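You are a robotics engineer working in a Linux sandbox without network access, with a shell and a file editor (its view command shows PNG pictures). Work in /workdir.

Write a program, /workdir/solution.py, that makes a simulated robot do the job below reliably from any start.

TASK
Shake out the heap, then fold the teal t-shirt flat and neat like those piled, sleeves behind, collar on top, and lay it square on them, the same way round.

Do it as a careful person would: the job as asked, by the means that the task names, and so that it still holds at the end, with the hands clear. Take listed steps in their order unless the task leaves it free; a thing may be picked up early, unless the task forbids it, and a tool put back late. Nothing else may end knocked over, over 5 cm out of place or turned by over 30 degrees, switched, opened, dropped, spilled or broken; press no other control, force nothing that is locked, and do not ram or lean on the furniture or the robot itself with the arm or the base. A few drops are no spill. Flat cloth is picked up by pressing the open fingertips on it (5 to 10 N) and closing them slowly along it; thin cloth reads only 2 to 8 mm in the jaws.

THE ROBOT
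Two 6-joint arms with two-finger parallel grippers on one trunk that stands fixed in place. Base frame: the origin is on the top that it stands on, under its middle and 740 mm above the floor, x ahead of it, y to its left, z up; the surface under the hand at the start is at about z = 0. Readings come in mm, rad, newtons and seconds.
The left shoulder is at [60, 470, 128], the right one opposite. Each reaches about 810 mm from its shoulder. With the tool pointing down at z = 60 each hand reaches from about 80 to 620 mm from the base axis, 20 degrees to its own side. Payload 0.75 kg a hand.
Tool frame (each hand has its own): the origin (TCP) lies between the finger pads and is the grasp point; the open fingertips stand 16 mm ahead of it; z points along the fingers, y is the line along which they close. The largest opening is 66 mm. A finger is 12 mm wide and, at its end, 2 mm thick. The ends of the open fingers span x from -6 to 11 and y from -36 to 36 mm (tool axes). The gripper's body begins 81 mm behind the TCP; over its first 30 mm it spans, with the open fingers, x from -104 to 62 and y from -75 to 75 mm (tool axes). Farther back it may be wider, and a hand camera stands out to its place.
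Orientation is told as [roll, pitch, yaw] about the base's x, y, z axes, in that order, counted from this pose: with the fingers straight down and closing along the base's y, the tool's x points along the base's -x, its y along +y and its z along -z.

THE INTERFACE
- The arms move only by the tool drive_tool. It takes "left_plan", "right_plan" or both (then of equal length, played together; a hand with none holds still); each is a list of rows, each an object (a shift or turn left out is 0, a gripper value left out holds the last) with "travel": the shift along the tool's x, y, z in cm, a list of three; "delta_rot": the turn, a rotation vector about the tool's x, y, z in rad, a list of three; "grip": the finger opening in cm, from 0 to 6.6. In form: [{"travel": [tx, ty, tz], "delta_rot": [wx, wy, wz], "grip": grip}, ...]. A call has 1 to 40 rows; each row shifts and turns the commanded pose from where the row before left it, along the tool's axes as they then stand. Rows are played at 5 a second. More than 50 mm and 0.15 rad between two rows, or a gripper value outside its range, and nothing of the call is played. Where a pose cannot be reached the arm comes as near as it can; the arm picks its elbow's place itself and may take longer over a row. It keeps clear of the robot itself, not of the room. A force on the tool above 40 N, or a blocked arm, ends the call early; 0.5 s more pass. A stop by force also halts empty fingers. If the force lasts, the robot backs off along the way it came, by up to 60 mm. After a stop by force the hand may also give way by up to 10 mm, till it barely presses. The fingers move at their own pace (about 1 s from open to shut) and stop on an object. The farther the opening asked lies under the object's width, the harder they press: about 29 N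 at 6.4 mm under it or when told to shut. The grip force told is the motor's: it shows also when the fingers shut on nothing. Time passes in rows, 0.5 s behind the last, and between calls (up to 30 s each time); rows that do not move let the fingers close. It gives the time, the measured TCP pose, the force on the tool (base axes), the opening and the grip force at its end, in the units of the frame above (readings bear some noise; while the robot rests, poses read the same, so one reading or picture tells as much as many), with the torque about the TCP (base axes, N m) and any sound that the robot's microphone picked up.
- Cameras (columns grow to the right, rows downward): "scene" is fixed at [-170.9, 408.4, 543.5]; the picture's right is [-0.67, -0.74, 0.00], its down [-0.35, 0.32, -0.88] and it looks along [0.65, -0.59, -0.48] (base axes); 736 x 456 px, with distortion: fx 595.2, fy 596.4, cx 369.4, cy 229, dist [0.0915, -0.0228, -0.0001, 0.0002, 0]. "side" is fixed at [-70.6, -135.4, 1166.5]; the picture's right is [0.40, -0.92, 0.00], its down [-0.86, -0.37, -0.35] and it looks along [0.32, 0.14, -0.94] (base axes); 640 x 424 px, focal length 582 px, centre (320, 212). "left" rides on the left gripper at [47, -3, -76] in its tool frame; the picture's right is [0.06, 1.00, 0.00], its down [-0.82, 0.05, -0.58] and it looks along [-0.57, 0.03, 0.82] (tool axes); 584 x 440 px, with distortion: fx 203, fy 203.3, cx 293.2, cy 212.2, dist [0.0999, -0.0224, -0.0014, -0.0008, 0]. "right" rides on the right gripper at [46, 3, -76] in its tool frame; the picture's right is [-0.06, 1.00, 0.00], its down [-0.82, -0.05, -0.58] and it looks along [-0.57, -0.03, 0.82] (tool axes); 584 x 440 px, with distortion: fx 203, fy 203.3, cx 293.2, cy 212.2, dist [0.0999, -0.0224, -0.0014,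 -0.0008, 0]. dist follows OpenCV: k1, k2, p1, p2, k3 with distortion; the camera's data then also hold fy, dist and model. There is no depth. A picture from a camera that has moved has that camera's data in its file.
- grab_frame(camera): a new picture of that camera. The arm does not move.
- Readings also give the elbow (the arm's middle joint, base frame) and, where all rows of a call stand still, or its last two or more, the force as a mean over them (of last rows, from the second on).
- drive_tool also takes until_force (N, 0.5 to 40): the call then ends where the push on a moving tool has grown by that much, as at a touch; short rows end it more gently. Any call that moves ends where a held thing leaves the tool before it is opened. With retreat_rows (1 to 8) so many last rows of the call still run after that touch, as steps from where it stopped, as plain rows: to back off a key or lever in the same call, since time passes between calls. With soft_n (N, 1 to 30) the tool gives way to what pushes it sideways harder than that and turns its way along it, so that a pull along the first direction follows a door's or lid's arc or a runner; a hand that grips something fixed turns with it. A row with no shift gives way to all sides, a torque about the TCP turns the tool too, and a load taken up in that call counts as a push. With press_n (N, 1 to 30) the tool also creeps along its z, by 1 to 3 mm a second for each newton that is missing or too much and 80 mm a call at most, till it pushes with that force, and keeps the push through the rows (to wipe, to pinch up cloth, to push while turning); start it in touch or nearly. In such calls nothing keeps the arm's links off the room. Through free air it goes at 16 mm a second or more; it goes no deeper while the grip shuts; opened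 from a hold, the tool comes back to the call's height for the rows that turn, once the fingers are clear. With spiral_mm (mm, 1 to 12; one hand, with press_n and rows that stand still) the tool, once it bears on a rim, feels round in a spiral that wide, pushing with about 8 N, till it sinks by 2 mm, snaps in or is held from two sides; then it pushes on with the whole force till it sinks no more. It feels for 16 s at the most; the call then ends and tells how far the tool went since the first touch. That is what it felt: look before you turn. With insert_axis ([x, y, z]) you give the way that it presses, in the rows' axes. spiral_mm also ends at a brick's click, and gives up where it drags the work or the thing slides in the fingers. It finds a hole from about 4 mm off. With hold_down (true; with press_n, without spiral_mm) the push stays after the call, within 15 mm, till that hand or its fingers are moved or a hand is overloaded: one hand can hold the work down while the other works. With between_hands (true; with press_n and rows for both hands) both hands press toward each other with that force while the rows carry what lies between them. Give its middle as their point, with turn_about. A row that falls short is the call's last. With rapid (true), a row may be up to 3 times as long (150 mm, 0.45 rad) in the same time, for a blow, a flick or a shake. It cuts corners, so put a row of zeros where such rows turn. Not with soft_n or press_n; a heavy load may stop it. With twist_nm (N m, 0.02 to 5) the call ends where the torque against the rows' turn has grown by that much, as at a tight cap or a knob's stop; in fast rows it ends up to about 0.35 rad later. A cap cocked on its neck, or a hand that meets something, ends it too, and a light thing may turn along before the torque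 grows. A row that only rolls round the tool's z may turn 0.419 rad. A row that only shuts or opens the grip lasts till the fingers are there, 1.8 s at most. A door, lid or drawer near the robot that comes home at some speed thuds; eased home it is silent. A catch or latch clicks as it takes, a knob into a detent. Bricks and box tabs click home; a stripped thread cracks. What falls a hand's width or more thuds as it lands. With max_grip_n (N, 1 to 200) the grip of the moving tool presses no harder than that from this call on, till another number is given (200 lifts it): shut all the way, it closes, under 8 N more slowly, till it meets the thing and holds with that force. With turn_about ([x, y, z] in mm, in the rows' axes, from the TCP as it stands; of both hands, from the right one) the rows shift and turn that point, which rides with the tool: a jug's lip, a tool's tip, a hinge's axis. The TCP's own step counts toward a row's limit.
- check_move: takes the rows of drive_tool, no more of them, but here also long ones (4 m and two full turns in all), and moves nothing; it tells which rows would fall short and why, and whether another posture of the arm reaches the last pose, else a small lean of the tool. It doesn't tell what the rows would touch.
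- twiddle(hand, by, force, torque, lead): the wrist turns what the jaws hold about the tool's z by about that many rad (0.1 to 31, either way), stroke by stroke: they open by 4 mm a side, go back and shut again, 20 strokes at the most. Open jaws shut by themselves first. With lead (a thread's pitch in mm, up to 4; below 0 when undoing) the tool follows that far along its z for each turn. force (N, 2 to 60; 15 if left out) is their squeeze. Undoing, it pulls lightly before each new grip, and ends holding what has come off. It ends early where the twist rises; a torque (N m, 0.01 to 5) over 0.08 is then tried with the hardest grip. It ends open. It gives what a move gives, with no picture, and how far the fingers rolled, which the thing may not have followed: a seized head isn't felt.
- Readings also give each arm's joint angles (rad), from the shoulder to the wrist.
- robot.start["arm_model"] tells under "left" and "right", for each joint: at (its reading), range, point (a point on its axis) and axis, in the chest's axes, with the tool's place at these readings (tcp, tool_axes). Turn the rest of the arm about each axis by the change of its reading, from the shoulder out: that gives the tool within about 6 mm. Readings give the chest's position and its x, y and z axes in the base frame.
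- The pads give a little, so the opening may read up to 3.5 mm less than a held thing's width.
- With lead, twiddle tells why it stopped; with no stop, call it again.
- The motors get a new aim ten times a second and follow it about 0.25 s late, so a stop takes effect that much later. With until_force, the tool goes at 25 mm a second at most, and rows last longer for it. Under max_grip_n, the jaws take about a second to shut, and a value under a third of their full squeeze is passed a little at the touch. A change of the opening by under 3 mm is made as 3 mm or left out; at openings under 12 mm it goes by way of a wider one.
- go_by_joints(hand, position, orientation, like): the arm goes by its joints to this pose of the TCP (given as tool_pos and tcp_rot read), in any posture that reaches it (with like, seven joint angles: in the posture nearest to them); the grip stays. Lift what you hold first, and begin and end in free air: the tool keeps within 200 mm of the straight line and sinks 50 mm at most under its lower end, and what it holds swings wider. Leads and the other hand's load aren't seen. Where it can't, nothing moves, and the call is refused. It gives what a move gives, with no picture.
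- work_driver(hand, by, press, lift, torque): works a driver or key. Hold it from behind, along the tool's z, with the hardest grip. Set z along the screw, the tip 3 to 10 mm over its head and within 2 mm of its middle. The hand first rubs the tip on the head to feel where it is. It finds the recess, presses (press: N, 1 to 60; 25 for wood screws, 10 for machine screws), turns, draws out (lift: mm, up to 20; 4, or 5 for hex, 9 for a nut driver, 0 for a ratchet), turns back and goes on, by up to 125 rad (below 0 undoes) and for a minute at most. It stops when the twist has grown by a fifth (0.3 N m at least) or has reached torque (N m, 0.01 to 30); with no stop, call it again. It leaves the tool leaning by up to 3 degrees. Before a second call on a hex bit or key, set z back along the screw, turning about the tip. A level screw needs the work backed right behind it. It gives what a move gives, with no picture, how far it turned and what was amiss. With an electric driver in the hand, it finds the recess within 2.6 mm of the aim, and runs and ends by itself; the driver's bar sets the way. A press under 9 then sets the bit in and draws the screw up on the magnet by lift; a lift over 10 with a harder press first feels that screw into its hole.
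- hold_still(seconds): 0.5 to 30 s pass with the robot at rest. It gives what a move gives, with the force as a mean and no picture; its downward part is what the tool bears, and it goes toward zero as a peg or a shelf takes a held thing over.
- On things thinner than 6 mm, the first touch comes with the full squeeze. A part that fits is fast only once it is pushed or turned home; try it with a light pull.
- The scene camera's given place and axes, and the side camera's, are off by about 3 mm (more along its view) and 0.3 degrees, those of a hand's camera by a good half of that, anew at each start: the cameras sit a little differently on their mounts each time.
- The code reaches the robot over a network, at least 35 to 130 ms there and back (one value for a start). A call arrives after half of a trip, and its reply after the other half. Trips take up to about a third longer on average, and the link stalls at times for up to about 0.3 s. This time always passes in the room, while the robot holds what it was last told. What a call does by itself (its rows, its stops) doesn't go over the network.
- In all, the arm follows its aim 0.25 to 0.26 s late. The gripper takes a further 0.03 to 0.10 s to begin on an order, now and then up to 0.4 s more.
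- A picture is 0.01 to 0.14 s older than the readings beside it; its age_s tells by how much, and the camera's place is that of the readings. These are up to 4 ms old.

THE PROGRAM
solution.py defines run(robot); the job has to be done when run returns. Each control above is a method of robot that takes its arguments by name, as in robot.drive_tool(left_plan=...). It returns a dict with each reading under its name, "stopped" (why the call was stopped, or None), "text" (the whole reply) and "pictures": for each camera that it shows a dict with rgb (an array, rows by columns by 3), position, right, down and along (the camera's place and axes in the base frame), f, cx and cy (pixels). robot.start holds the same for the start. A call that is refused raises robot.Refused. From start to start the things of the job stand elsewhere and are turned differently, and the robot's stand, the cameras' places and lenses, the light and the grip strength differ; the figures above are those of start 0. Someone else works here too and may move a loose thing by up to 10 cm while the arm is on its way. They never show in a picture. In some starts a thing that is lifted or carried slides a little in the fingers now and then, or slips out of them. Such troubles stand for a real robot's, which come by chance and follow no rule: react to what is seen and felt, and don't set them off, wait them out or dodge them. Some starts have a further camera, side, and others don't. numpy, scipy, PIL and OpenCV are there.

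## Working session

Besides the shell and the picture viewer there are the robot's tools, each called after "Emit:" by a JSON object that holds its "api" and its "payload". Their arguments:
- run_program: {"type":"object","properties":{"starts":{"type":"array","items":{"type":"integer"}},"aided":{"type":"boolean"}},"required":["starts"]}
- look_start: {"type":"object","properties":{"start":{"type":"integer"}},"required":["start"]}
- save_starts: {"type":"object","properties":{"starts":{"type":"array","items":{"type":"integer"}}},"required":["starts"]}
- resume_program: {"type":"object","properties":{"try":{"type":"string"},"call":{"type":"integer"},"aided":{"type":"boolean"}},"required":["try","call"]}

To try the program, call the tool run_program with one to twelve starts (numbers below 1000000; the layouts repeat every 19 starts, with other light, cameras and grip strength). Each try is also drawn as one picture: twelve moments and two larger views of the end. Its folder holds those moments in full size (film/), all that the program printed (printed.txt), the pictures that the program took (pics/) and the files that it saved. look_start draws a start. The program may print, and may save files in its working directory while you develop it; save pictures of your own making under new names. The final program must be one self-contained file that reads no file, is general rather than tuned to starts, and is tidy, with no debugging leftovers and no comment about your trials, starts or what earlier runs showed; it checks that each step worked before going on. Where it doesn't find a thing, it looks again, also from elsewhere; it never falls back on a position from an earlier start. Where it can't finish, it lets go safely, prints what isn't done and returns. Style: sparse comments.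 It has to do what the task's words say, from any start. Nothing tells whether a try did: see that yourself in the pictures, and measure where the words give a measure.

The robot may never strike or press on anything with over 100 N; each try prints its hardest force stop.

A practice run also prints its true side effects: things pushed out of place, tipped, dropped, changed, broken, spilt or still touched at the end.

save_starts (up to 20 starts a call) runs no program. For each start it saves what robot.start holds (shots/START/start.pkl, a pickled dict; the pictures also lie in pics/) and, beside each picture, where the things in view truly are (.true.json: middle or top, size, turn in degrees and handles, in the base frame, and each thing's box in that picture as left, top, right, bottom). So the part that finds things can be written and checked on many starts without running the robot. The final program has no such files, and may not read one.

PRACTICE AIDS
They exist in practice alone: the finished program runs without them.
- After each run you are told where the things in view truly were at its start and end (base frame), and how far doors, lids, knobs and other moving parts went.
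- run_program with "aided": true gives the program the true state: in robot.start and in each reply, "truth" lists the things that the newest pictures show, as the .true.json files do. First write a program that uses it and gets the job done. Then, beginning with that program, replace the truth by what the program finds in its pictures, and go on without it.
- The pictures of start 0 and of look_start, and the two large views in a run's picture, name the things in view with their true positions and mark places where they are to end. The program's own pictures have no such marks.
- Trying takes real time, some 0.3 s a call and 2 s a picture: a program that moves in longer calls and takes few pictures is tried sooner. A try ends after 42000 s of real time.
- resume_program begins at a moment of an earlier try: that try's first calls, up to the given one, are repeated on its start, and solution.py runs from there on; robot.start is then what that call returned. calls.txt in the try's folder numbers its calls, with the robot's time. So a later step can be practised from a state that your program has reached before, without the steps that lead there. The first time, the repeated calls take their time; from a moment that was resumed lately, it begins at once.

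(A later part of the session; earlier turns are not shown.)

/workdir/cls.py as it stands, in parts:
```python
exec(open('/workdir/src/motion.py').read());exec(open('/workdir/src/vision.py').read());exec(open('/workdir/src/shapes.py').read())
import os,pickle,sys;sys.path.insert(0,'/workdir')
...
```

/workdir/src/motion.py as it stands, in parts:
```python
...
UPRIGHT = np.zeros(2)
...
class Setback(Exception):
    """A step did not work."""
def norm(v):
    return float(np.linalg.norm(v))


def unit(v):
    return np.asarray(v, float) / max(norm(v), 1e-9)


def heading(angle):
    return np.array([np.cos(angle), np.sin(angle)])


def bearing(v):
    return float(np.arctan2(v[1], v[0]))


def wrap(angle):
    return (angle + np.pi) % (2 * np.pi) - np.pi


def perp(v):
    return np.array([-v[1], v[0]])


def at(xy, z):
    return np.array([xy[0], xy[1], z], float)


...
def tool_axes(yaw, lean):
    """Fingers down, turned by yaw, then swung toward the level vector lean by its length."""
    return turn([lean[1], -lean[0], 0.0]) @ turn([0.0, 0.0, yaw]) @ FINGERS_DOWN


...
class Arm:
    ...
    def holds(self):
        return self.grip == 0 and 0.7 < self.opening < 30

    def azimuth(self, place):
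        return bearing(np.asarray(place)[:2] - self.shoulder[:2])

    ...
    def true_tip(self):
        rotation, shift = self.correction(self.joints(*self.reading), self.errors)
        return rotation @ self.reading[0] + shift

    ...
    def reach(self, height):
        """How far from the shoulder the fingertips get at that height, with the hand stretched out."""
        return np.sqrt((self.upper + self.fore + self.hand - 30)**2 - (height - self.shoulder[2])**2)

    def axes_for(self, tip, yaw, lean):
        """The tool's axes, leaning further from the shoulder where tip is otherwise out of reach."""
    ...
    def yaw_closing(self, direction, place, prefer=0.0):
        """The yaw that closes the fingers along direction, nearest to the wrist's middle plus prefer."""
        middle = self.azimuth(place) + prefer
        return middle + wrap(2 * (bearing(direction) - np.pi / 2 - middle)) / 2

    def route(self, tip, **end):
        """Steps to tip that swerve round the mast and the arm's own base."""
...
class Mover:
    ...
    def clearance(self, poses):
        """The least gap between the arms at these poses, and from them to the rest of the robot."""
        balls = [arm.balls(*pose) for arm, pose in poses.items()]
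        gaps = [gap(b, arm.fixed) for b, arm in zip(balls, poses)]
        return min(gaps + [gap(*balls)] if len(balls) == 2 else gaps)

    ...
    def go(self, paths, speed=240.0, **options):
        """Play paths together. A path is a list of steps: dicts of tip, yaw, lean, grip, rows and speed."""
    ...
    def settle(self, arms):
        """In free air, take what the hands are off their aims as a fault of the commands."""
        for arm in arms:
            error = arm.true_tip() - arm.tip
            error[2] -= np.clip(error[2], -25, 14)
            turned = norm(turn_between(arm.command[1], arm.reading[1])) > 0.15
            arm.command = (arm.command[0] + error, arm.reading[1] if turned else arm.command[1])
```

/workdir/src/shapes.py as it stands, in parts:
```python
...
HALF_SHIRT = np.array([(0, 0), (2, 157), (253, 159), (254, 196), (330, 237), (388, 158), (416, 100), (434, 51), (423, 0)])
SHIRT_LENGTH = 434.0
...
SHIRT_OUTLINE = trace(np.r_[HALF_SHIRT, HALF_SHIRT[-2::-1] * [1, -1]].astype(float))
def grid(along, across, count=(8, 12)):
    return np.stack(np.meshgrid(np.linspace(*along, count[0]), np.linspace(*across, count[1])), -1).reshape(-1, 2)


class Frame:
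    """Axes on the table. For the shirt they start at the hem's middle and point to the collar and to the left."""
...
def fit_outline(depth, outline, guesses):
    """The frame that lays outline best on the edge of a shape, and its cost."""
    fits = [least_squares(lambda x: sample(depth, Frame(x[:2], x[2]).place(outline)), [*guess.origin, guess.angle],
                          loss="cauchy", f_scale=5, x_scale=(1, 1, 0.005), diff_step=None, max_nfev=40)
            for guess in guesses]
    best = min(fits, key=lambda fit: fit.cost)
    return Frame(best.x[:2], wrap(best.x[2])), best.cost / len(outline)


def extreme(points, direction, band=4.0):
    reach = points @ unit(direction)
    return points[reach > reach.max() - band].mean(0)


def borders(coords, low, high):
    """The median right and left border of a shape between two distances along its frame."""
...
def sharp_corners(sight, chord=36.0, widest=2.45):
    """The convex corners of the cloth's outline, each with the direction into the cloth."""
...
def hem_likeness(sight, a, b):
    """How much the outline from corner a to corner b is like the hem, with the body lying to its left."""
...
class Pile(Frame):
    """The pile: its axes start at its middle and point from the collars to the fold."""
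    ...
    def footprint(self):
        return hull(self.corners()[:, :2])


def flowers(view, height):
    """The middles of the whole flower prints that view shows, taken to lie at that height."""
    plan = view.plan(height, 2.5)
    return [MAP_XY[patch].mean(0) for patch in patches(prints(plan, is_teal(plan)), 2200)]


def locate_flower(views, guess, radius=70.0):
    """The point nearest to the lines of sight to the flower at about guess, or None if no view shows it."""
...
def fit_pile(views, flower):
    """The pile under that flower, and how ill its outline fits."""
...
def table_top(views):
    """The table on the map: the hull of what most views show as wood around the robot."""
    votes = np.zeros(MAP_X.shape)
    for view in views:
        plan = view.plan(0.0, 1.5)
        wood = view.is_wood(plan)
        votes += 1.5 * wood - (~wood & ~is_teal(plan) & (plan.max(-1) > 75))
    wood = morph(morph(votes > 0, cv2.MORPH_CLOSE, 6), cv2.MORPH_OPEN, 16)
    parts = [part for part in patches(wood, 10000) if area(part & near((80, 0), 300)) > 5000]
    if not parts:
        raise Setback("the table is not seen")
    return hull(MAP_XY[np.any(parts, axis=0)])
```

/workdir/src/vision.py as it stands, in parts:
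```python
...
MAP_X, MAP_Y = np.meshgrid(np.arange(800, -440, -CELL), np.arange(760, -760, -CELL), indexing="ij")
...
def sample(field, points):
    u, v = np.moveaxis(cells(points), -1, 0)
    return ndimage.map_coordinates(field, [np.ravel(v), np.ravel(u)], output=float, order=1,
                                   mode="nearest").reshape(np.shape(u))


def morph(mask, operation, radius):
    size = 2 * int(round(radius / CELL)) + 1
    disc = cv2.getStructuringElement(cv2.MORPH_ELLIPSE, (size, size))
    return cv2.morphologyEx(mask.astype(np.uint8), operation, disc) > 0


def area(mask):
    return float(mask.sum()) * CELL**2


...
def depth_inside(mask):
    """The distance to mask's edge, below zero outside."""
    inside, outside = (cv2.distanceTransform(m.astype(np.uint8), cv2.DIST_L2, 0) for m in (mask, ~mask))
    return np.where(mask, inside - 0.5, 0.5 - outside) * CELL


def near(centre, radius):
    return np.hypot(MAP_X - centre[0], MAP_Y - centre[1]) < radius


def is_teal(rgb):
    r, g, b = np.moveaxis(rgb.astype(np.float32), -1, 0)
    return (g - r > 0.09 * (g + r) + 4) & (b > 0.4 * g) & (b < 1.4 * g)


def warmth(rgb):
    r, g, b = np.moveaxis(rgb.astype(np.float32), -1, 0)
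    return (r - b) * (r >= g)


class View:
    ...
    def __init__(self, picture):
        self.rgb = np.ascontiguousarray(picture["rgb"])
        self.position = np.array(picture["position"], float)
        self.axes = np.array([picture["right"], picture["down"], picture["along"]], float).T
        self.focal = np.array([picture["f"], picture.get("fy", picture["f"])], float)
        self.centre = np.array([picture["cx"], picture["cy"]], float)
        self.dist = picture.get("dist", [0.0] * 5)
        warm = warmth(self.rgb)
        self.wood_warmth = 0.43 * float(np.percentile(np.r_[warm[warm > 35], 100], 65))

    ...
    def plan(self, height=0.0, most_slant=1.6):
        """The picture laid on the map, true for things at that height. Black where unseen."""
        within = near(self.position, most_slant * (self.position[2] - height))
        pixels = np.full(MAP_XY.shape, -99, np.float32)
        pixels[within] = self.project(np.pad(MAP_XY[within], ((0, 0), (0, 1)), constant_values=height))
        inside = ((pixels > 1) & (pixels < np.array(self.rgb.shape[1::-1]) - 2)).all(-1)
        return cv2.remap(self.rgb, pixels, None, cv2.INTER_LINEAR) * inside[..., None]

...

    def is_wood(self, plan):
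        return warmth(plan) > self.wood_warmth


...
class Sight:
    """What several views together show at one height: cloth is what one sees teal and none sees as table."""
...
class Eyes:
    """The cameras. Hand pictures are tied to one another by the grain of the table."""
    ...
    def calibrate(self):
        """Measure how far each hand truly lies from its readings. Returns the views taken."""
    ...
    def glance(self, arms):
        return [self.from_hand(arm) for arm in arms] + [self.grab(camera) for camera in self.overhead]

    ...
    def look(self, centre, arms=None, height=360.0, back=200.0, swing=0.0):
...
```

View /workdir/v/a.png

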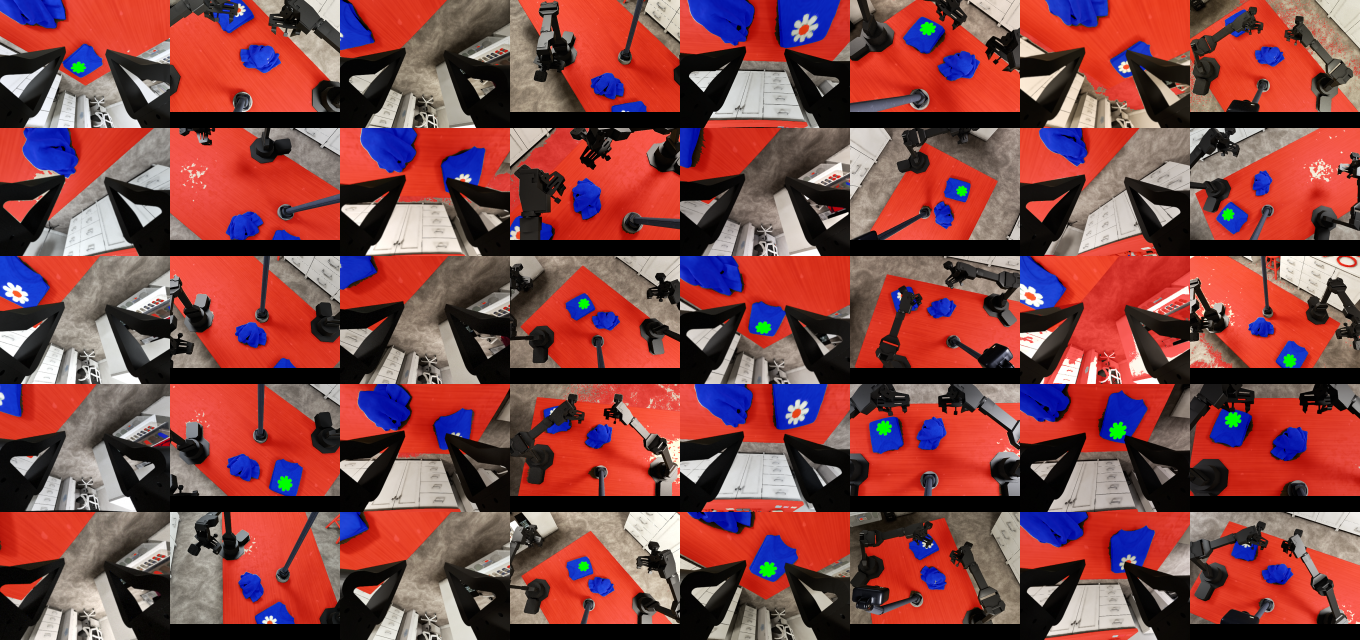

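```bash
cd /workdir; python - <<'E'
s=open('src/vision.py').read()
s=s.replace("self.wood_warmth = 0.43 * float(np.percentile(np.r_[warm[warm > 35], 100], 65))","self.wood_warmth = float(np.percentile(np.r_[warm[warm > 35], 100], 80))")
s=s.replace("""    def is_wood(self, plan):
        return warmth(plan) > self.wood_warmth""","""    def is_wood(self, plan, share=0.45):
        return warmth(plan) > share * self.wood_warmth""")
open('src/vision.py','w').write(s)
s=open('src/shapes.py').read()
s=s.replace("""        wood = view.is_wood(plan)
        votes += 1.5 * wood - (~wood & ~is_teal(plan) & (plan.max(-1) > 75))""","""        votes += 1.5 * view.is_wood(plan, 0.62) - (~view.is_wood(plan) & ~is_teal(plan) & (plan.max(-1) > 60))""")
s=s.replace(" diff_step=None,","")
open('src/shapes.py','w').write(s)
E
cat > src/job.py <<'E'


class Job:
    def __init__(self, robot):
        self.mover = Mover(robot)
        self.go = self.mover.go
        self.arms = self.left, self.right = self.mover.arms
        self.eyes = Eyes(self.mover)
        self.pile = self.sight = self.station = None
        self.twist = {}

    # Looking

    def survey(self):
        views = self.eyes.calibrate()
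        views += self.find_pile(views)
        self.table = depth_inside(table_top(views))
        self.sight = Sight(views, 4.0, self.pile)
        self.plan_station()

    def arm_for(self, *points):
        """The arm that reaches all these points most easily."""
        return min(self.arms, key=lambda arm: max(self.effort(arm, point) for point in points))

    def effort(self, arm, point):
        """Grows from zero where a point on the table is far, behind the mast or close to the arm's base."""
        distance = arm.distance(point)
        past_mast = abs(perp(heading(arm.azimuth(point))) @ arm.shoulder[:2])
        behind = max(95 - past_mast, 0) * (distance > arm.distance((0, 0)) - 100)
        return 0.05 * abs(distance - 400) + max(distance - 590, 0) + 4 * behind + 2 * max(160 - distance, 0)

    def find_pile(self, views):
        """Find the pile among the flowers in views, else look round for it. Returns the further views."""
        taken = []
        for spot in [None, (450, 200), (450, -250), (-100, 280), (-100, -280), (350, 520), (350, -520)]:
            if spot:
                views = self.eyes.look(spot, [self.arm_for(spot)])
                taken += views
            guesses = []
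            for guess in (place for view in views for place in flowers(view, 42.0)):
                if all(norm(guess - other) > 70 for other in guesses):
                    guesses.append(guess)
            for guess in sorted(guesses, key=lambda guess: fit_pile(views, at(guess, 42.0))[1])[:2]:
                close = self.view_closely(guess)
                taken += close
                flower = locate_flower(close, at(guess, 42.0))
                if flower is not None:
                    pile, cost = fit_pile(close, flower)
                    if cost < 22 and 190 < pile.length < 260 and 150 < pile.width < 215:
                        self.pile = pile
                        return taken
        raise Setback("the pile is not found")

    def view_closely(self, centre):
        arm = self.arm_for(centre)
        other = self.right if arm is self.left else self.left
        if norm(other.tip[:2] - centre) < 400:
            self.rest([other])
        return [view for back, swing in ((130, 0.3), (20, -0.25))
                for view in self.eyes.look(centre, [arm], 290.0, back, swing)]

    def pile_moved(self, sight):
        return area(sight.wood & morph(self.pile.footprint(), cv2.MORPH_ERODE, 14)) > 500

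    def observe(self, centre=None, height=3.0):
        """Look at the shirt until all of its outline has been seen."""
        if centre is None:
            centre = self.sight.points.mean(0) if len(self.sight.points) else self.station.place((200, 0))
        views = []
        for back, swing in ((200, 0.0), (260, 0.4), (170, -0.3)):
            views += self.eyes.look(centre, back=back, swing=swing)
            self.sight = Sight(views, height, self.pile)
            if self.pile_moved(self.sight):
                self.find_pile(views)
                self.plan_station()
                self.sight = Sight(views, height, self.pile)
            if len(self.sight.points):
                centre = self.sight.points.mean(0)
                rim = (self.sight.depth < -6) & (self.sight.depth > -16) & (self.table > 0) & self.open_top()
                if area(morph(rim & ~self.sight.seen, cv2.MORPH_OPEN, 2)) < 150:
                    break
        if not len(self.sight.points):
            raise Setback("the shirt is not seen")
        return self.sight

    def open_top(self):
        """The map without the pile and the robot's feet."""
        taken = self.pile.footprint() | near((0, 0), 54)
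        for arm in self.arms:
            x, y = arm.shoulder[:2]
            taken |= near((x, y), 105) | (abs(MAP_X - x + 140) < 110) & (abs(MAP_Y - y) < 55)
        return ~taken

    def plan_station(self):
        """Choose where the shirt is to be spread: clear of all things, and within reach for every fold."""
        free = depth_inside(self.open_top())
        body = np.r_[SHIRT_OUTLINE[::2], HALF_SHIRT, HALF_SHIRT * [1, -1], grid((60, 360), (-100, 100), (5, 4))]
        may_overhang = np.maximum(body[:, 0] - 365, 0) * 0.9
        hems = grid((-20, 240), (-250, 250), (34, 51))
        best = -np.inf
        for angle in np.radians(np.arange(-65, 66, 5)):
            turned = Frame((0, 0), angle)

            def spans(arm, coords):
                return np.linalg.norm(hems + turned.place(coords) - arm.shoulder[:2], axis=1)

            points = hems[:, None] + turned.place(body)
            edge = sample(self.table, points)
            score = np.minimum(np.minimum((edge + may_overhang).min(1), sample(free, points).min(1)), 25)
            score += 0.12 * np.minimum(edge.min(1), 10) - 4 * abs(angle)
            for arm in self.arms:
                side = arm.side
                score -= 0.08 * np.maximum(spans(arm, (424, 143 * side)) - arm.reach(440), 0)
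                score -= 0.08 * np.maximum(spans(arm, (250, 150 * side)) - 600, 0)
                score -= 0.30 * np.maximum(spans(arm, (0, 80 * side)) - 590, 0)
                score -= 0.40 * np.maximum(150 - spans(arm, (330, 230 * side)), 0)
                sleeve = [np.maximum(spans(a, (330, 230 * side)), spans(a, (330, -40 * side))) for a in self.arms]
                score -= 0.10 * np.maximum(np.minimum(*sleeve) - 590, 0)
            if score.max() > best:
                best, self.station = score.max(), Frame(hems[score.argmax()], angle)

    # Handling

    def rest(self, arms):
        self.go({arm: [dict(tip=at(arm.tip, max(arm.tip[2], 140)))] for arm in arms})
        self.go({arm: arm.route(at(arm.shoulder + [210, 0, 0], 300), yaw=0.0, lean=UPRIGHT) for arm in arms})

    def floor_at(self, place):
        inside = abs(self.pile.coords(place)) < (self.pile.length / 2 + 10, self.pile.width / 2 + 10)
        return self.pile.height if inside.all() else 0.0

    def pinch(self, grasps):
        """Press the open fingers on the cloth and shut them. A grasp is place, yaw, lean and opening."""
        idle = [arm for arm in self.arms if arm not in grasps]
        self.go({**{arm: arm.route(at(place, self.floor_at(place) + 135), yaw=yaw, lean=lean, grip=opening) + [{}]
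                    for arm, (place, yaw, lean, opening) in grasps.items()},
                 **{arm: arm.route(at(arm.shoulder + [200, -30 * arm.side, 0], 320), yaw=0.0, lean=UPRIGHT)
                    for arm in idle}})
        now = Sight(self.eyes.glance(list(grasps)), 4.0)
        if area(now.wood & (self.sight.depth > 12)) > 1000:
            raise Setback("the shirt has been moved")
        self.go({arm: [dict(tip=arm.tip - [0, 0, 95], speed=170)] for arm in grasps})
        self.mover.settle(grasps)
        press, sink = {}, {}
        for arm, (place, yaw, lean, opening) in grasps.items():
            if norm(arm.true_tip()[:2] - place) > 30:
                raise Setback("a hand does not get to its place")
            axes = arm.axes_for(at(place, 0), yaw, lean)
            sink[arm] = opening / 2 * abs(axes[2, 1])
            depth = np.clip(12 * (arm.distance(place) / 550)**2, 5, 15)
            press[arm] = at(place, self.floor_at(place) + 3 - depth + 6 * abs(axes[2, 0]) + sink[arm])
        self.go({arm: [dict(tip=press[arm], speed=80)] for arm in grasps})
        for _ in range(2):
            light = [arm for arm in grasps if arm.force[2] < 8]
            if light:
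                self.go({arm: [dict(tip=arm.tip - [0, 0, 3])] for arm in light})
        self.go({arm: [dict(grip=0, tip=arm.tip - [0, 0, sink[arm] + 1], rows=5), dict(rows=2)] for arm in grasps})
        self.check_hold(grasps)

    def check_hold(self, arms):
        if not all(arm.holds() for arm in arms):
            raise Setback("a hand has no cloth")

    def release(self, ways, sweep=25.0, rise=8.0):
        """Open a little and draw each hand off along its way, which flattens the edge that it held."""
        self.go({arm: [dict(grip=28), dict(tip=arm.tip + at(way * sweep, rise), speed=90),
                       dict(tip=arm.tip + at(way * sweep, 110))] for arm, way in ways.items()})

    def take_pair(self, grasps):
        """Pinch with both hands; returns the frame between them, whose left is the left hand."""
        a, b = (grasps[arm][0] for arm in self.arms)
        bar = Frame((a + b) / 2, self.station.angle + wrap(bearing(perp(b - a)) - self.station.angle))
        self.pinch(grasps)
        self.twist = {arm: round((arm.yaw - bar.angle - np.pi / 2) / np.pi) * np.pi + np.pi / 2 for arm in self.arms}
        return bar

    def abreast(self, frame, half, points, inward=0.5, forward=0.0, toe=0.0):
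        """Paths for both hands, side by side across frame, through points of distance and height."""
        return {arm: [dict(tip=at(frame.place((s, arm.side * half)), z),
                           yaw=frame.angle + self.twist[arm] - arm.side * toe,
                           lean=forward * frame.along - arm.side * inward * frame.across) for s, z in points]
                for arm in self.arms}

    def swing_to(self, bar, half, goal, goal_half, heights):
        """Paths that turn and carry the line between the hands from bar to goal."""
        count = 1 + int(abs(goal.angle - bar.angle) / 0.4)
        legs = [self.abreast(Frame(bar.origin + t * (goal.origin - bar.origin), bar.angle + t * (goal.angle - bar.angle)),
                             half + t * (goal_half - half), [(0, np.interp(t, (0, 1), heights))])
                for t in np.arange(1, count + 1) / count]
        return chain(*legs)

    def shake_out(self, bar, half, height):
        """Lift the held cloth to the station, stretch it and shake it."""
        held = norm(self.left.tip - self.right.tip) / 2
        middle = Frame(self.station.place((210, 0)), self.station.angle)
        lift = self.abreast(bar, held, [(0, 150)], 0.3)
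        self.go(chain(lift, self.swing_to(bar, held, middle, min(half, max(held, 125)), (220, height))))
        self.go(self.abreast(middle, half, [(0, height)]), speed=120)
        self.check_hold(self.arms)
        beats = [(55, height - 20), (-55, height - 20), (55, height - 20), (0, height)]
        self.go(self.abreast(middle, half, beats), speed=600, rapid=True)
        self.check_hold(self.arms)

    def pair_cost(self, a, b):
        """How hard it is to pinch a with the left hand and b with the right."""
        crossing = abs(wrap(bearing(a - b) - np.pi / 2))
        return self.effort(self.left, a) + self.effort(self.right, b) + 400 * max(crossing - 1.75, 0) + 10 * crossing

    def pinchable(self, point):
        return sample(self.table, point) > 5 and min(norm(point) - 85, *(arm.distance(point) - 125 for arm in self.arms)) > 0

    # Spreading

    def spread(self):
        """Take the cloth by its two farthest ends, shake it and lay its lower part out."""
        points = self.sight.points[(sample(self.table, self.sight.points) > 12)]
        ends = [extreme(points, heading(angle), 3) for angle in np.arange(0, 2 * np.pi, np.pi / 18)]
        ends = [end for end in ends if self.pinchable(end)]
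        pairs = [(a, b) for a in ends for b in ends if norm(a - b) > 130]
        if not pairs:
            return self.pull_out()
        a, b = max(pairs, key=lambda pair: norm(pair[0] - pair[1]) - 0.3 * self.pair_cost(*pair))
        if self.pair_cost(a, b) > 220:
            return self.pull_out()
        line = unit(a - b)
        spin = wrap(self.station.angle - bearing(perp(-line)))
        bar = self.take_pair({arm: (end - arm.side * 5 * line, arm.yaw_closing(perp(line), end, -spin / 2),
                                    -arm.side * 0.3 * line, 45) for arm, end in zip(self.arms, (a, b))})
        half = max(185.0, min(norm(a - b) / 2, 225))
        self.shake_out(bar, half, 400)
        self.go(self.abreast(self.station, half, [(280, 345), (262, 270), (175, 170), (90, 100), (50, 62)]))
        self.go({arm: [dict(grip=45), dict(tip=arm.tip + [0, 0, 90])] for arm in self.arms})

    def pull_out(self):
        """With one hand, draw the cloth by an end to where both hands reach it."""
        points = self.sight.points[::7]
        points = points[(sample(self.sight.depth, points) < 14) & [self.pinchable(point) for point in points]]
        if not len(points):
            raise Setback("the shirt is out of reach")
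        middle = self.sight.points.mean(0)
        end = max(points, key=lambda p: norm(p - middle) - 2 * self.effort(self.arm_for(p), p))
        arm = self.arm_for(end)
        self.pinch({arm: (end, arm.yaw_closing(perp(end - middle), end), UPRIGHT, 50)})
        self.lay_from(arm)

    def lay_from(self, arm):
        """Lay the cloth that hangs from one hand in a line across the station."""
        line = [at(self.station.place((170, v * arm.side)), z) for v, z in ((-130, 470), (-110, 370), (20, 190), (130, 65))]
        self.go({arm: [dict(tip=at(arm.tip, max(arm.tip[2], 250)))]})
        self.go({arm: arm.route(line[0], yaw=arm.azimuth(line[0]), lean=UPRIGHT) + [dict(tip=tip) for tip in line[1:]]})
        self.go({arm: [dict(grip=45), dict(tip=arm.tip + [0, 0, 90])]})

    def find_hem(self):
        """The likeliest two hem corners for the left and right hand, each with the way into the cloth."""
        corners = [corner for corner in sharp_corners(self.sight) if self.pinchable(corner[0])]
        best, hem = 0.62, None
        for a, _ in corners:
            for b, _ in corners:
                if 230 < norm(a - b) < 345:
                    inward = perp(unit(b - a))
                    pair = [(a, unit(inward + unit(b - a))), (b, unit(inward + unit(a - b)))]
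                    pair = min(pair, pair[::-1], key=lambda pair: self.pair_cost(pair[0][0], pair[1][0]))
                    score = hem_likeness(self.sight, a, b) - max(self.pair_cost(pair[0][0], pair[1][0]) - 150, 0) / 300
                    if score > best:
                        best, hem = score, pair
        return hem

    def take_hem(self, hem):
        spin = wrap(self.station.angle - bearing(perp(hem[1][0] - hem[0][0])))
        return self.take_pair({arm: (corner + 8 * way, arm.yaw_closing(way, corner, -spin / 2), UPRIGHT, 45)
                               for arm, (corner, way) in zip(self.arms, hem)})

    def lay_flat(self, hem):
        """Take the hem's corners, shake the shirt and lay it out at the station, collar away from the robot."""
        half, station = 143.0, self.station
        self.shake_out(self.take_hem(hem), half, 485)
        far = 424
        while any(arm.distance(station.place((far, half * arm.side))) > arm.reach(445) for arm in self.arms):
            far -= 5
        self.go(chain(self.abreast(station, half, [(far, 445), (min(far, 394), 380), (min(far, 324), 290)]),
                      self.abreast(station, half, [(178, 150)], 0.45, 0.3, 0.2),
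                      self.abreast(station, half, [(66, 60), (22, 24), (12, 15)], 0.42, 0.42, 0.7)))
        self.check_hold(self.arms)
        self.release({arm: unit(arm.side * station.across - station.along) for arm in self.arms}, 25, 18)

    def change_hands(self, hem):
        """Set the hem down lengthwise and take it with the hands exchanged, which turns the shirt over."""
        raise Setback("face up")

    def shirt_frame(self):
        """Where the shirt lies if it is spread flat, else None."""
        middle = self.sight.points.mean(0)
        guesses = [Frame(middle - 215 * heading(angle), angle) for angle in self.station.angle + np.array([-0.3, 0, 0.3])]
        frame, _ = fit_outline(self.sight.depth, SHIRT_OUTLINE, guesses)
        outline = frame.place(SHIRT_OUTLINE)
        slack = np.where(abs(SHIRT_OUTLINE[:, 1]) > 165, 32, 20) + np.clip(10 - sample(self.table, outline), 0, 50)
        missing = -sample(self.sight.depth, outline) > slack
        return frame if missing.sum() < 2 else None

    # Folding

    def fold_over(self, start, end, arc, drop):
        """Pinch the cloth's edge at start and lay it over on end."""
        arm, way = self.arm_for(start, end), unit(end - start)
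        self.pinch({arm: (start, arm.yaw_closing(way, (start + end) / 2), UPRIGHT, 45)})
        self.go({arm: [dict(tip=at(start + (end - start) * (1 - np.cos(np.pi * t)) / 2,
                                   4 + drop * t + arc * np.sin(np.pi * t * 0.9999)**0.8), lean=-0.5 * t * way)
                       for t in np.arange(1, 7) / 6]}, speed=160)
        self.check_hold([arm])
        self.release({arm: way})

    def refit(self, frame, folded):
        """Look again and follow the shirt by the parts of its outline that are not folded."""
        sight = self.observe(frame.place((220, 0)), 3.0 + 2 * len(folded))
        lateral = SHIRT_OUTLINE[:, 1]
        keep = np.all([side * lateral < 70 for side in folded], axis=0)
        frame = fit_outline(sight.depth, SHIRT_OUTLINE[keep], [frame])[0]
        return frame, frame.coords(sight.points)

    def fold_sides(self, frame):
        """Fold both sides with their sleeves on to the back; returns the frame of the strip."""
        half = self.pile.width / 2 + 3
        coords = frame.coords(self.sight.points)
        folded = []
        for side in (1, -1):
            folded.append(side)
            upper = coords[(coords[:, 0] > 240) & (sample(self.table, frame.place(coords)) > 8)]
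            tip = extreme(upper, (0.15, side)) - (0, 8 * side)
            if tip[1] * side < 170:
                raise Setback("a sleeve is not spread")
            end = (tip[0] + 4, side * (2 * half + 14) - tip[1])
            self.fold_over(frame.place(tip), frame.place(end), 95, 10 + 4 * len(folded))
            frame, coords = self.refit(frame, folded)
            corner = extreme(coords[coords[:, 0] < 130], (-0.4, side))
            if corner[1] * side > half + 16:
                start = corner + (9, -8 * side)
                end = (14, side * (2 * half + 6) - start[1])
                self.fold_over(frame.place(start), frame.place(end), 0.4 * abs(end[1] - start[1]), 12)
                frame, coords = self.refit(frame, folded)
            if (coords[:, 1] * side).max() > half + 30:
                raise Setback("a side is not folded")
        low, high = (frame.place((s, borders(coords, s - 50, s + 50).mean())) for s in (80, 330))
        strip = Frame(low, bearing(high - low))
        hem = borders(strip.coords(self.sight.points)[:, ::-1], -70, 70)[0]
        return Frame(strip.place((hem, 0)), strip.angle)

    def fold_half(self, strip):
        """Fold the hem up to the collar; returns the packet's frame, from the middle of its fold to the collar."""
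        coords = strip.coords(self.sight.points)
        edges = borders(coords, 15, 50)
        grips = {arm: edges[int(arm.side > 0)] - 24 * arm.side for arm in self.arms}
        spots = {arm: strip.place((borders(coords[:, ::-1], v - 9, v + 9)[0] + 4, v)) for arm, v in grips.items()}
        self.take_pair({arm: (spot, arm.yaw_closing(strip.along, spot), -0.5 * arm.side * strip.across, 44)
                        for arm, spot in spots.items()})
        half = (grips[self.left] - grips[self.right]) / 2
        collar = SHIRT_LENGTH - 20
        while collar > 300 and (sample(self.table, strip.place((collar, 0))) < 25 or
                                any(arm.distance(strip.place((collar - 48, half * arm.side))) > 650 for arm in self.arms)):
            collar -= 5
        top = collar - 242
        self.go(self.abreast(strip, half, [(10 + 0.2 * top, 75), (0.6 * top, 140), (top, 165)]), speed=170)
        self.check_hold(self.arms)
        coords = strip.coords(Sight(self.eyes.glance(self.arms), 4.0, self.pile).points)
        coords = coords[(abs(coords[:, 1]) < 130) & (coords[:, 0] > collar - 120)]
        if len(coords) > 500 and abs(coords[:, 0].max() - collar) < 45:
            collar = np.mean([extreme(coords[coords[:, 1] * side > 20], (1, 0))[0] + 2 for side in (1, -1)])
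            strip = Frame(strip.place((0, np.clip(borders(coords, collar - 85, collar - 35).mean(), -20, 20))), strip.angle)
        end = collar - (2 * (self.pile.length + 4) - 428) - 20
        self.go(chain(self.abreast(strip, half, [(end - 115, 155), (end - 50, 100)], 0.5, -0.15),
                      self.abreast(strip, half, [(end - 12, 50), (end, 28)], 0.5, -0.3)), speed=170)
        self.check_hold(self.arms)
        self.release({arm: strip.along for arm in self.arms})
        coords = strip.coords(self.observe(strip.place((collar - 110, 0)), 12.0).points)
        fold = borders(coords[:, ::-1], -50, 50)[0]
        low, high = (strip.place((fold + s, borders(coords, fold + s - 25, fold + s + 25).mean())) for s in (40, 150))
        angle = (bearing(high - low) + strip.angle) / 2
        return Frame(low - 40 * heading(angle), angle)

    def stack(self, packet):
        """Lift the packet by its fold and lay it face up on the pile."""
        pile = self.pile
        end = pile.length / 2 - 18
        spot = packet.place((4, 0))
        arm = self.arm_for(spot, pile.place((end, 0)), pile.place((-end, 0)))
        drift = arm.azimuth(pile.place((end, 0))) - arm.azimuth(spot)
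        spin = drift + wrap(pile.angle - packet.angle - drift)
        self.pinch({arm: (spot, arm.yaw_closing(packet.along, spot, (drift - spin) / 2), UPRIGHT, 48)})
        self.go({arm: [dict(tip=at(packet.place((s, 0)), z)) for s, z in self.lift]}, speed=150)
        self.check_hold([arm])
        yaw = arm.yaw + spin
        lean = next((k for k in (-0.6, -0.3, 0.0, 0.3, 0.6) if self.mover.clearance(
            {arm: (at(pile.place((end + 25, 0)), pile.height + 16), tool_axes(yaw, k * pile.along))}) > 15), 0.8)
        path = [(at(pile.place((end + s, 0)), pile.height + z), k * lean * pile.along) for s, z, k in self.descent]
        self.go({arm: arm.route(path[0][0], yaw=yaw) + [dict(rows=3)]}, speed=150)
        self.check_hold([arm])
        self.go({arm: [dict(tip=tip, lean=lean) for tip, lean in path[1:]]}, speed=120)
        self.check_hold([arm])
        self.release({arm: pile.along}, 30)

    lift = [(25, 80), (80, 160), (130, 300)]
    descent = [(-235, 258, 0), (-215, 218, 0), (-165, 138, 0), (-85, 68, 0.5), (-30, 30, 1), (0, 16, 1)]

    def recover(self):
        """After a setback, put down what is still held and get the hands up."""
        holding = [arm for arm in self.arms if arm.holds() and arm.tip[2] > 120]
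        free = [arm for arm in self.arms if arm not in holding]
        if free:
            self.go({arm: [dict(grip=40), dict(tip=at(arm.tip, max(arm.tip[2], 140)))] for arm in free})
        if len(holding) == 1:
            self.rest(free)
            self.lay_from(holding[0])
        elif holding:
            self.go({arm: [dict(tip=at(arm.tip, 70)), dict(grip=45), dict(tip=at(arm.tip, 160))] for arm in holding})

    def advance(self):
        """Look at the shirt and do what comes next. True once it lies folded on the pile."""
        self.observe()
        frame, hem = self.shirt_frame(), self.find_hem()
        if frame and area(self.sight.white & self.sight.cloth) < 1000:
            self.stack(self.fold_half(self.fold_sides(frame)))
            self.view_closely(self.pile.origin)
            return True
        if frame and hem:
            self.change_hands(hem)
        elif hem:
            self.lay_flat(hem)
        else:
            self.spread()
        return False


def chain(*paths):
    return {arm: [step for path in paths for step in path[arm]] for arm in paths[0]}


def run(robot):
    job = Job(robot)
    job.survey()
    for _ in range(ROUNDS):
        try:
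            if job.advance():
                break
        except Setback as setback:
            print(setback)
            job.recover()
            if str(setback) == "face up":
                break
    job.rest(job.arms)


ROUNDS = 4
E
cat > src/dbg.py <<'E'


import time, pickle, traceback, functools
T0=time.time();N=[0]
np.set_printoptions(precision=1,suppress=True,linewidth=250)
def log(*a):
    with open('log.txt','a') as f: print(*a,file=f)
def _fmt(x):
    if isinstance(x,Pile): return f'Pile({x.origin},{np.degrees(x.angle):.1f},{x.length:.0f}x{x.width:.0f}x{x.height:.0f},fl {x.flower})'
    if isinstance(x,Frame): return f'Frame({x.origin},{np.degrees(x.angle):.1f})'
    if isinstance(x,Arm): return x.name
    if isinstance(x,dict): return '{'+', '.join(f'{_fmt(k)}:{_fmt(v)}' for k,v in x.items())+'}'
    if isinstance(x,(list,tuple)): return '['+', '.join(_fmt(v) for v in x[:4])+']' if not(len(x) and isinstance(x[0],View)) else f'{len(x)} views'
    if isinstance(x,float): return f'{x:.2f}'
    return str(x) if not isinstance(x,Sight) else f'Sight({area(x.cloth):.0f},white {area(x.white&x.cloth):.0f})'
def _pack(views): return [dict(v.__dict__,rgb=cv2.imencode('.jpg',v.rgb[...,::-1],[1,97,cv2.IMWRITE_JPEG_SAMPLING_FACTOR,cv2.IMWRITE_JPEG_SAMPLING_FACTOR_444])[1]) for v in views]
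def dump(tag,views,job,**k):
    N[0]+=1;log('  dump',N[0],tag,'calls',CALLS[0])
    pickle.dump(dict(views=_pack(views),pile=job.pile and job.pile.__dict__,station=job.station and job.station.__dict__,**k),open(f'{N[0]:02d}_{tag}.pkl','wb'))
def save_state(job):
    pickle.dump(dict(arms=[(a.errors,a.mount) for a in job.arms],atlas=[x.astype(np.float16) for x in job.eyes.atlas],table=job.table>0,pile=job.pile.__dict__,station=job.station.__dict__),open('state.pkl','wb'))
def _wrap(cls,name,after=None):
    f=getattr(cls,name)
    @functools.wraps(f)
    def g(self,*a,**k):
        log(f'> {name} call {CALLS[0]}',_fmt(a)[:230])
        try: r=f(self,*a,**k)
        except Setback as e:
            if not getattr(e,'said',0): log('  SETBACK',name,e);e.said=1
            raise
        if r is not None: log(f'< {name}',_fmt(r)[:230])
        if after: after(self,r)
        return r
    setattr(cls,name,g)
def _surveyed(j,r):
    log('pile',_fmt(j.pile),'station',_fmt(j.station),*[(np.degrees(a.errors[:6]),a.errors[6:]) for a in j.arms]);dump('survey',j.sight.views,j,height=4.);save_state(j)
_wrap(Job,'survey',_surveyed)
_wrap(Job,'observe',lambda j,r:dump('look',r.views,j,height=r.height))
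_wrap(Job,'view_closely',lambda j,r:dump('close',r,j,height=30.))
for _n in 'spread pull_out lay_from find_hem lay_flat change_hands shirt_frame fold_over fold_sides fold_half stack recover pinch'.split(): _wrap(Job,_n)
_si=Sight.__init__
def _si2(self,views,height,pile=None): _si(self,views,height,pile);self.height=height
Sight.__init__=_si2
_reg=register
def register(*a,**k):
    r=_reg(*a,**k);REG.append(f'{len(r[1])}({norm(r[0][:3])*1000:.0f},{norm(r[0][3:]):.1f})' if r else '-');return r
REG=[];CALLS=[0]
class Spy:
    def __init__(s,r): s.r=r;s.start=r.start;s.Refused=r.Refused;s.job=None
    def grab_frame(s,**k): CALLS[0]+=1;return s.r.grab_frame(**k)
    def __getattr__(s,n): return getattr(s.r,n)
    def drive_tool(s,**k): CALLS[0]+=1;return s.r.drive_tool(**k)
_go=Mover.go
def _go2(self,paths,*a,**k):
    if REG: log('  reg',*REG);REG.clear()
    try: return _go(self,paths,*a,**k)
    finally:
        r=self.reply
        log(f"  go {CALLS[0]} t{r['time']:.0f} real {time.time()-T0:.0f} {(r['stopped'] or '')[:90]}",*[f"| {a.name[0]} {a.tip.round()} e {(a.true_tip()-a.tip).round()} F {a.force.round()} o {a.opening}" for a in paths])
Mover.go=_go2
def print(*a,file=None,_p=print):
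    if file: _p(*a,file=file)
    else: _p(*a);log('PRINT',*a)
_run=run
def run(robot):
    try: (globals().get('experiment') or _run)(Spy(robot))
    except Exception: log(traceback.format_exc());raise
E
cat > mk.sh <<'E'
cd /workdir; cat src/motion.py src/vision.py src/shapes.py src/job.py src/dbg.py ${1:+src/$1.py} > solution.py; python -c "import solution"
E
./mk.sh
```

```text
(no output)
```

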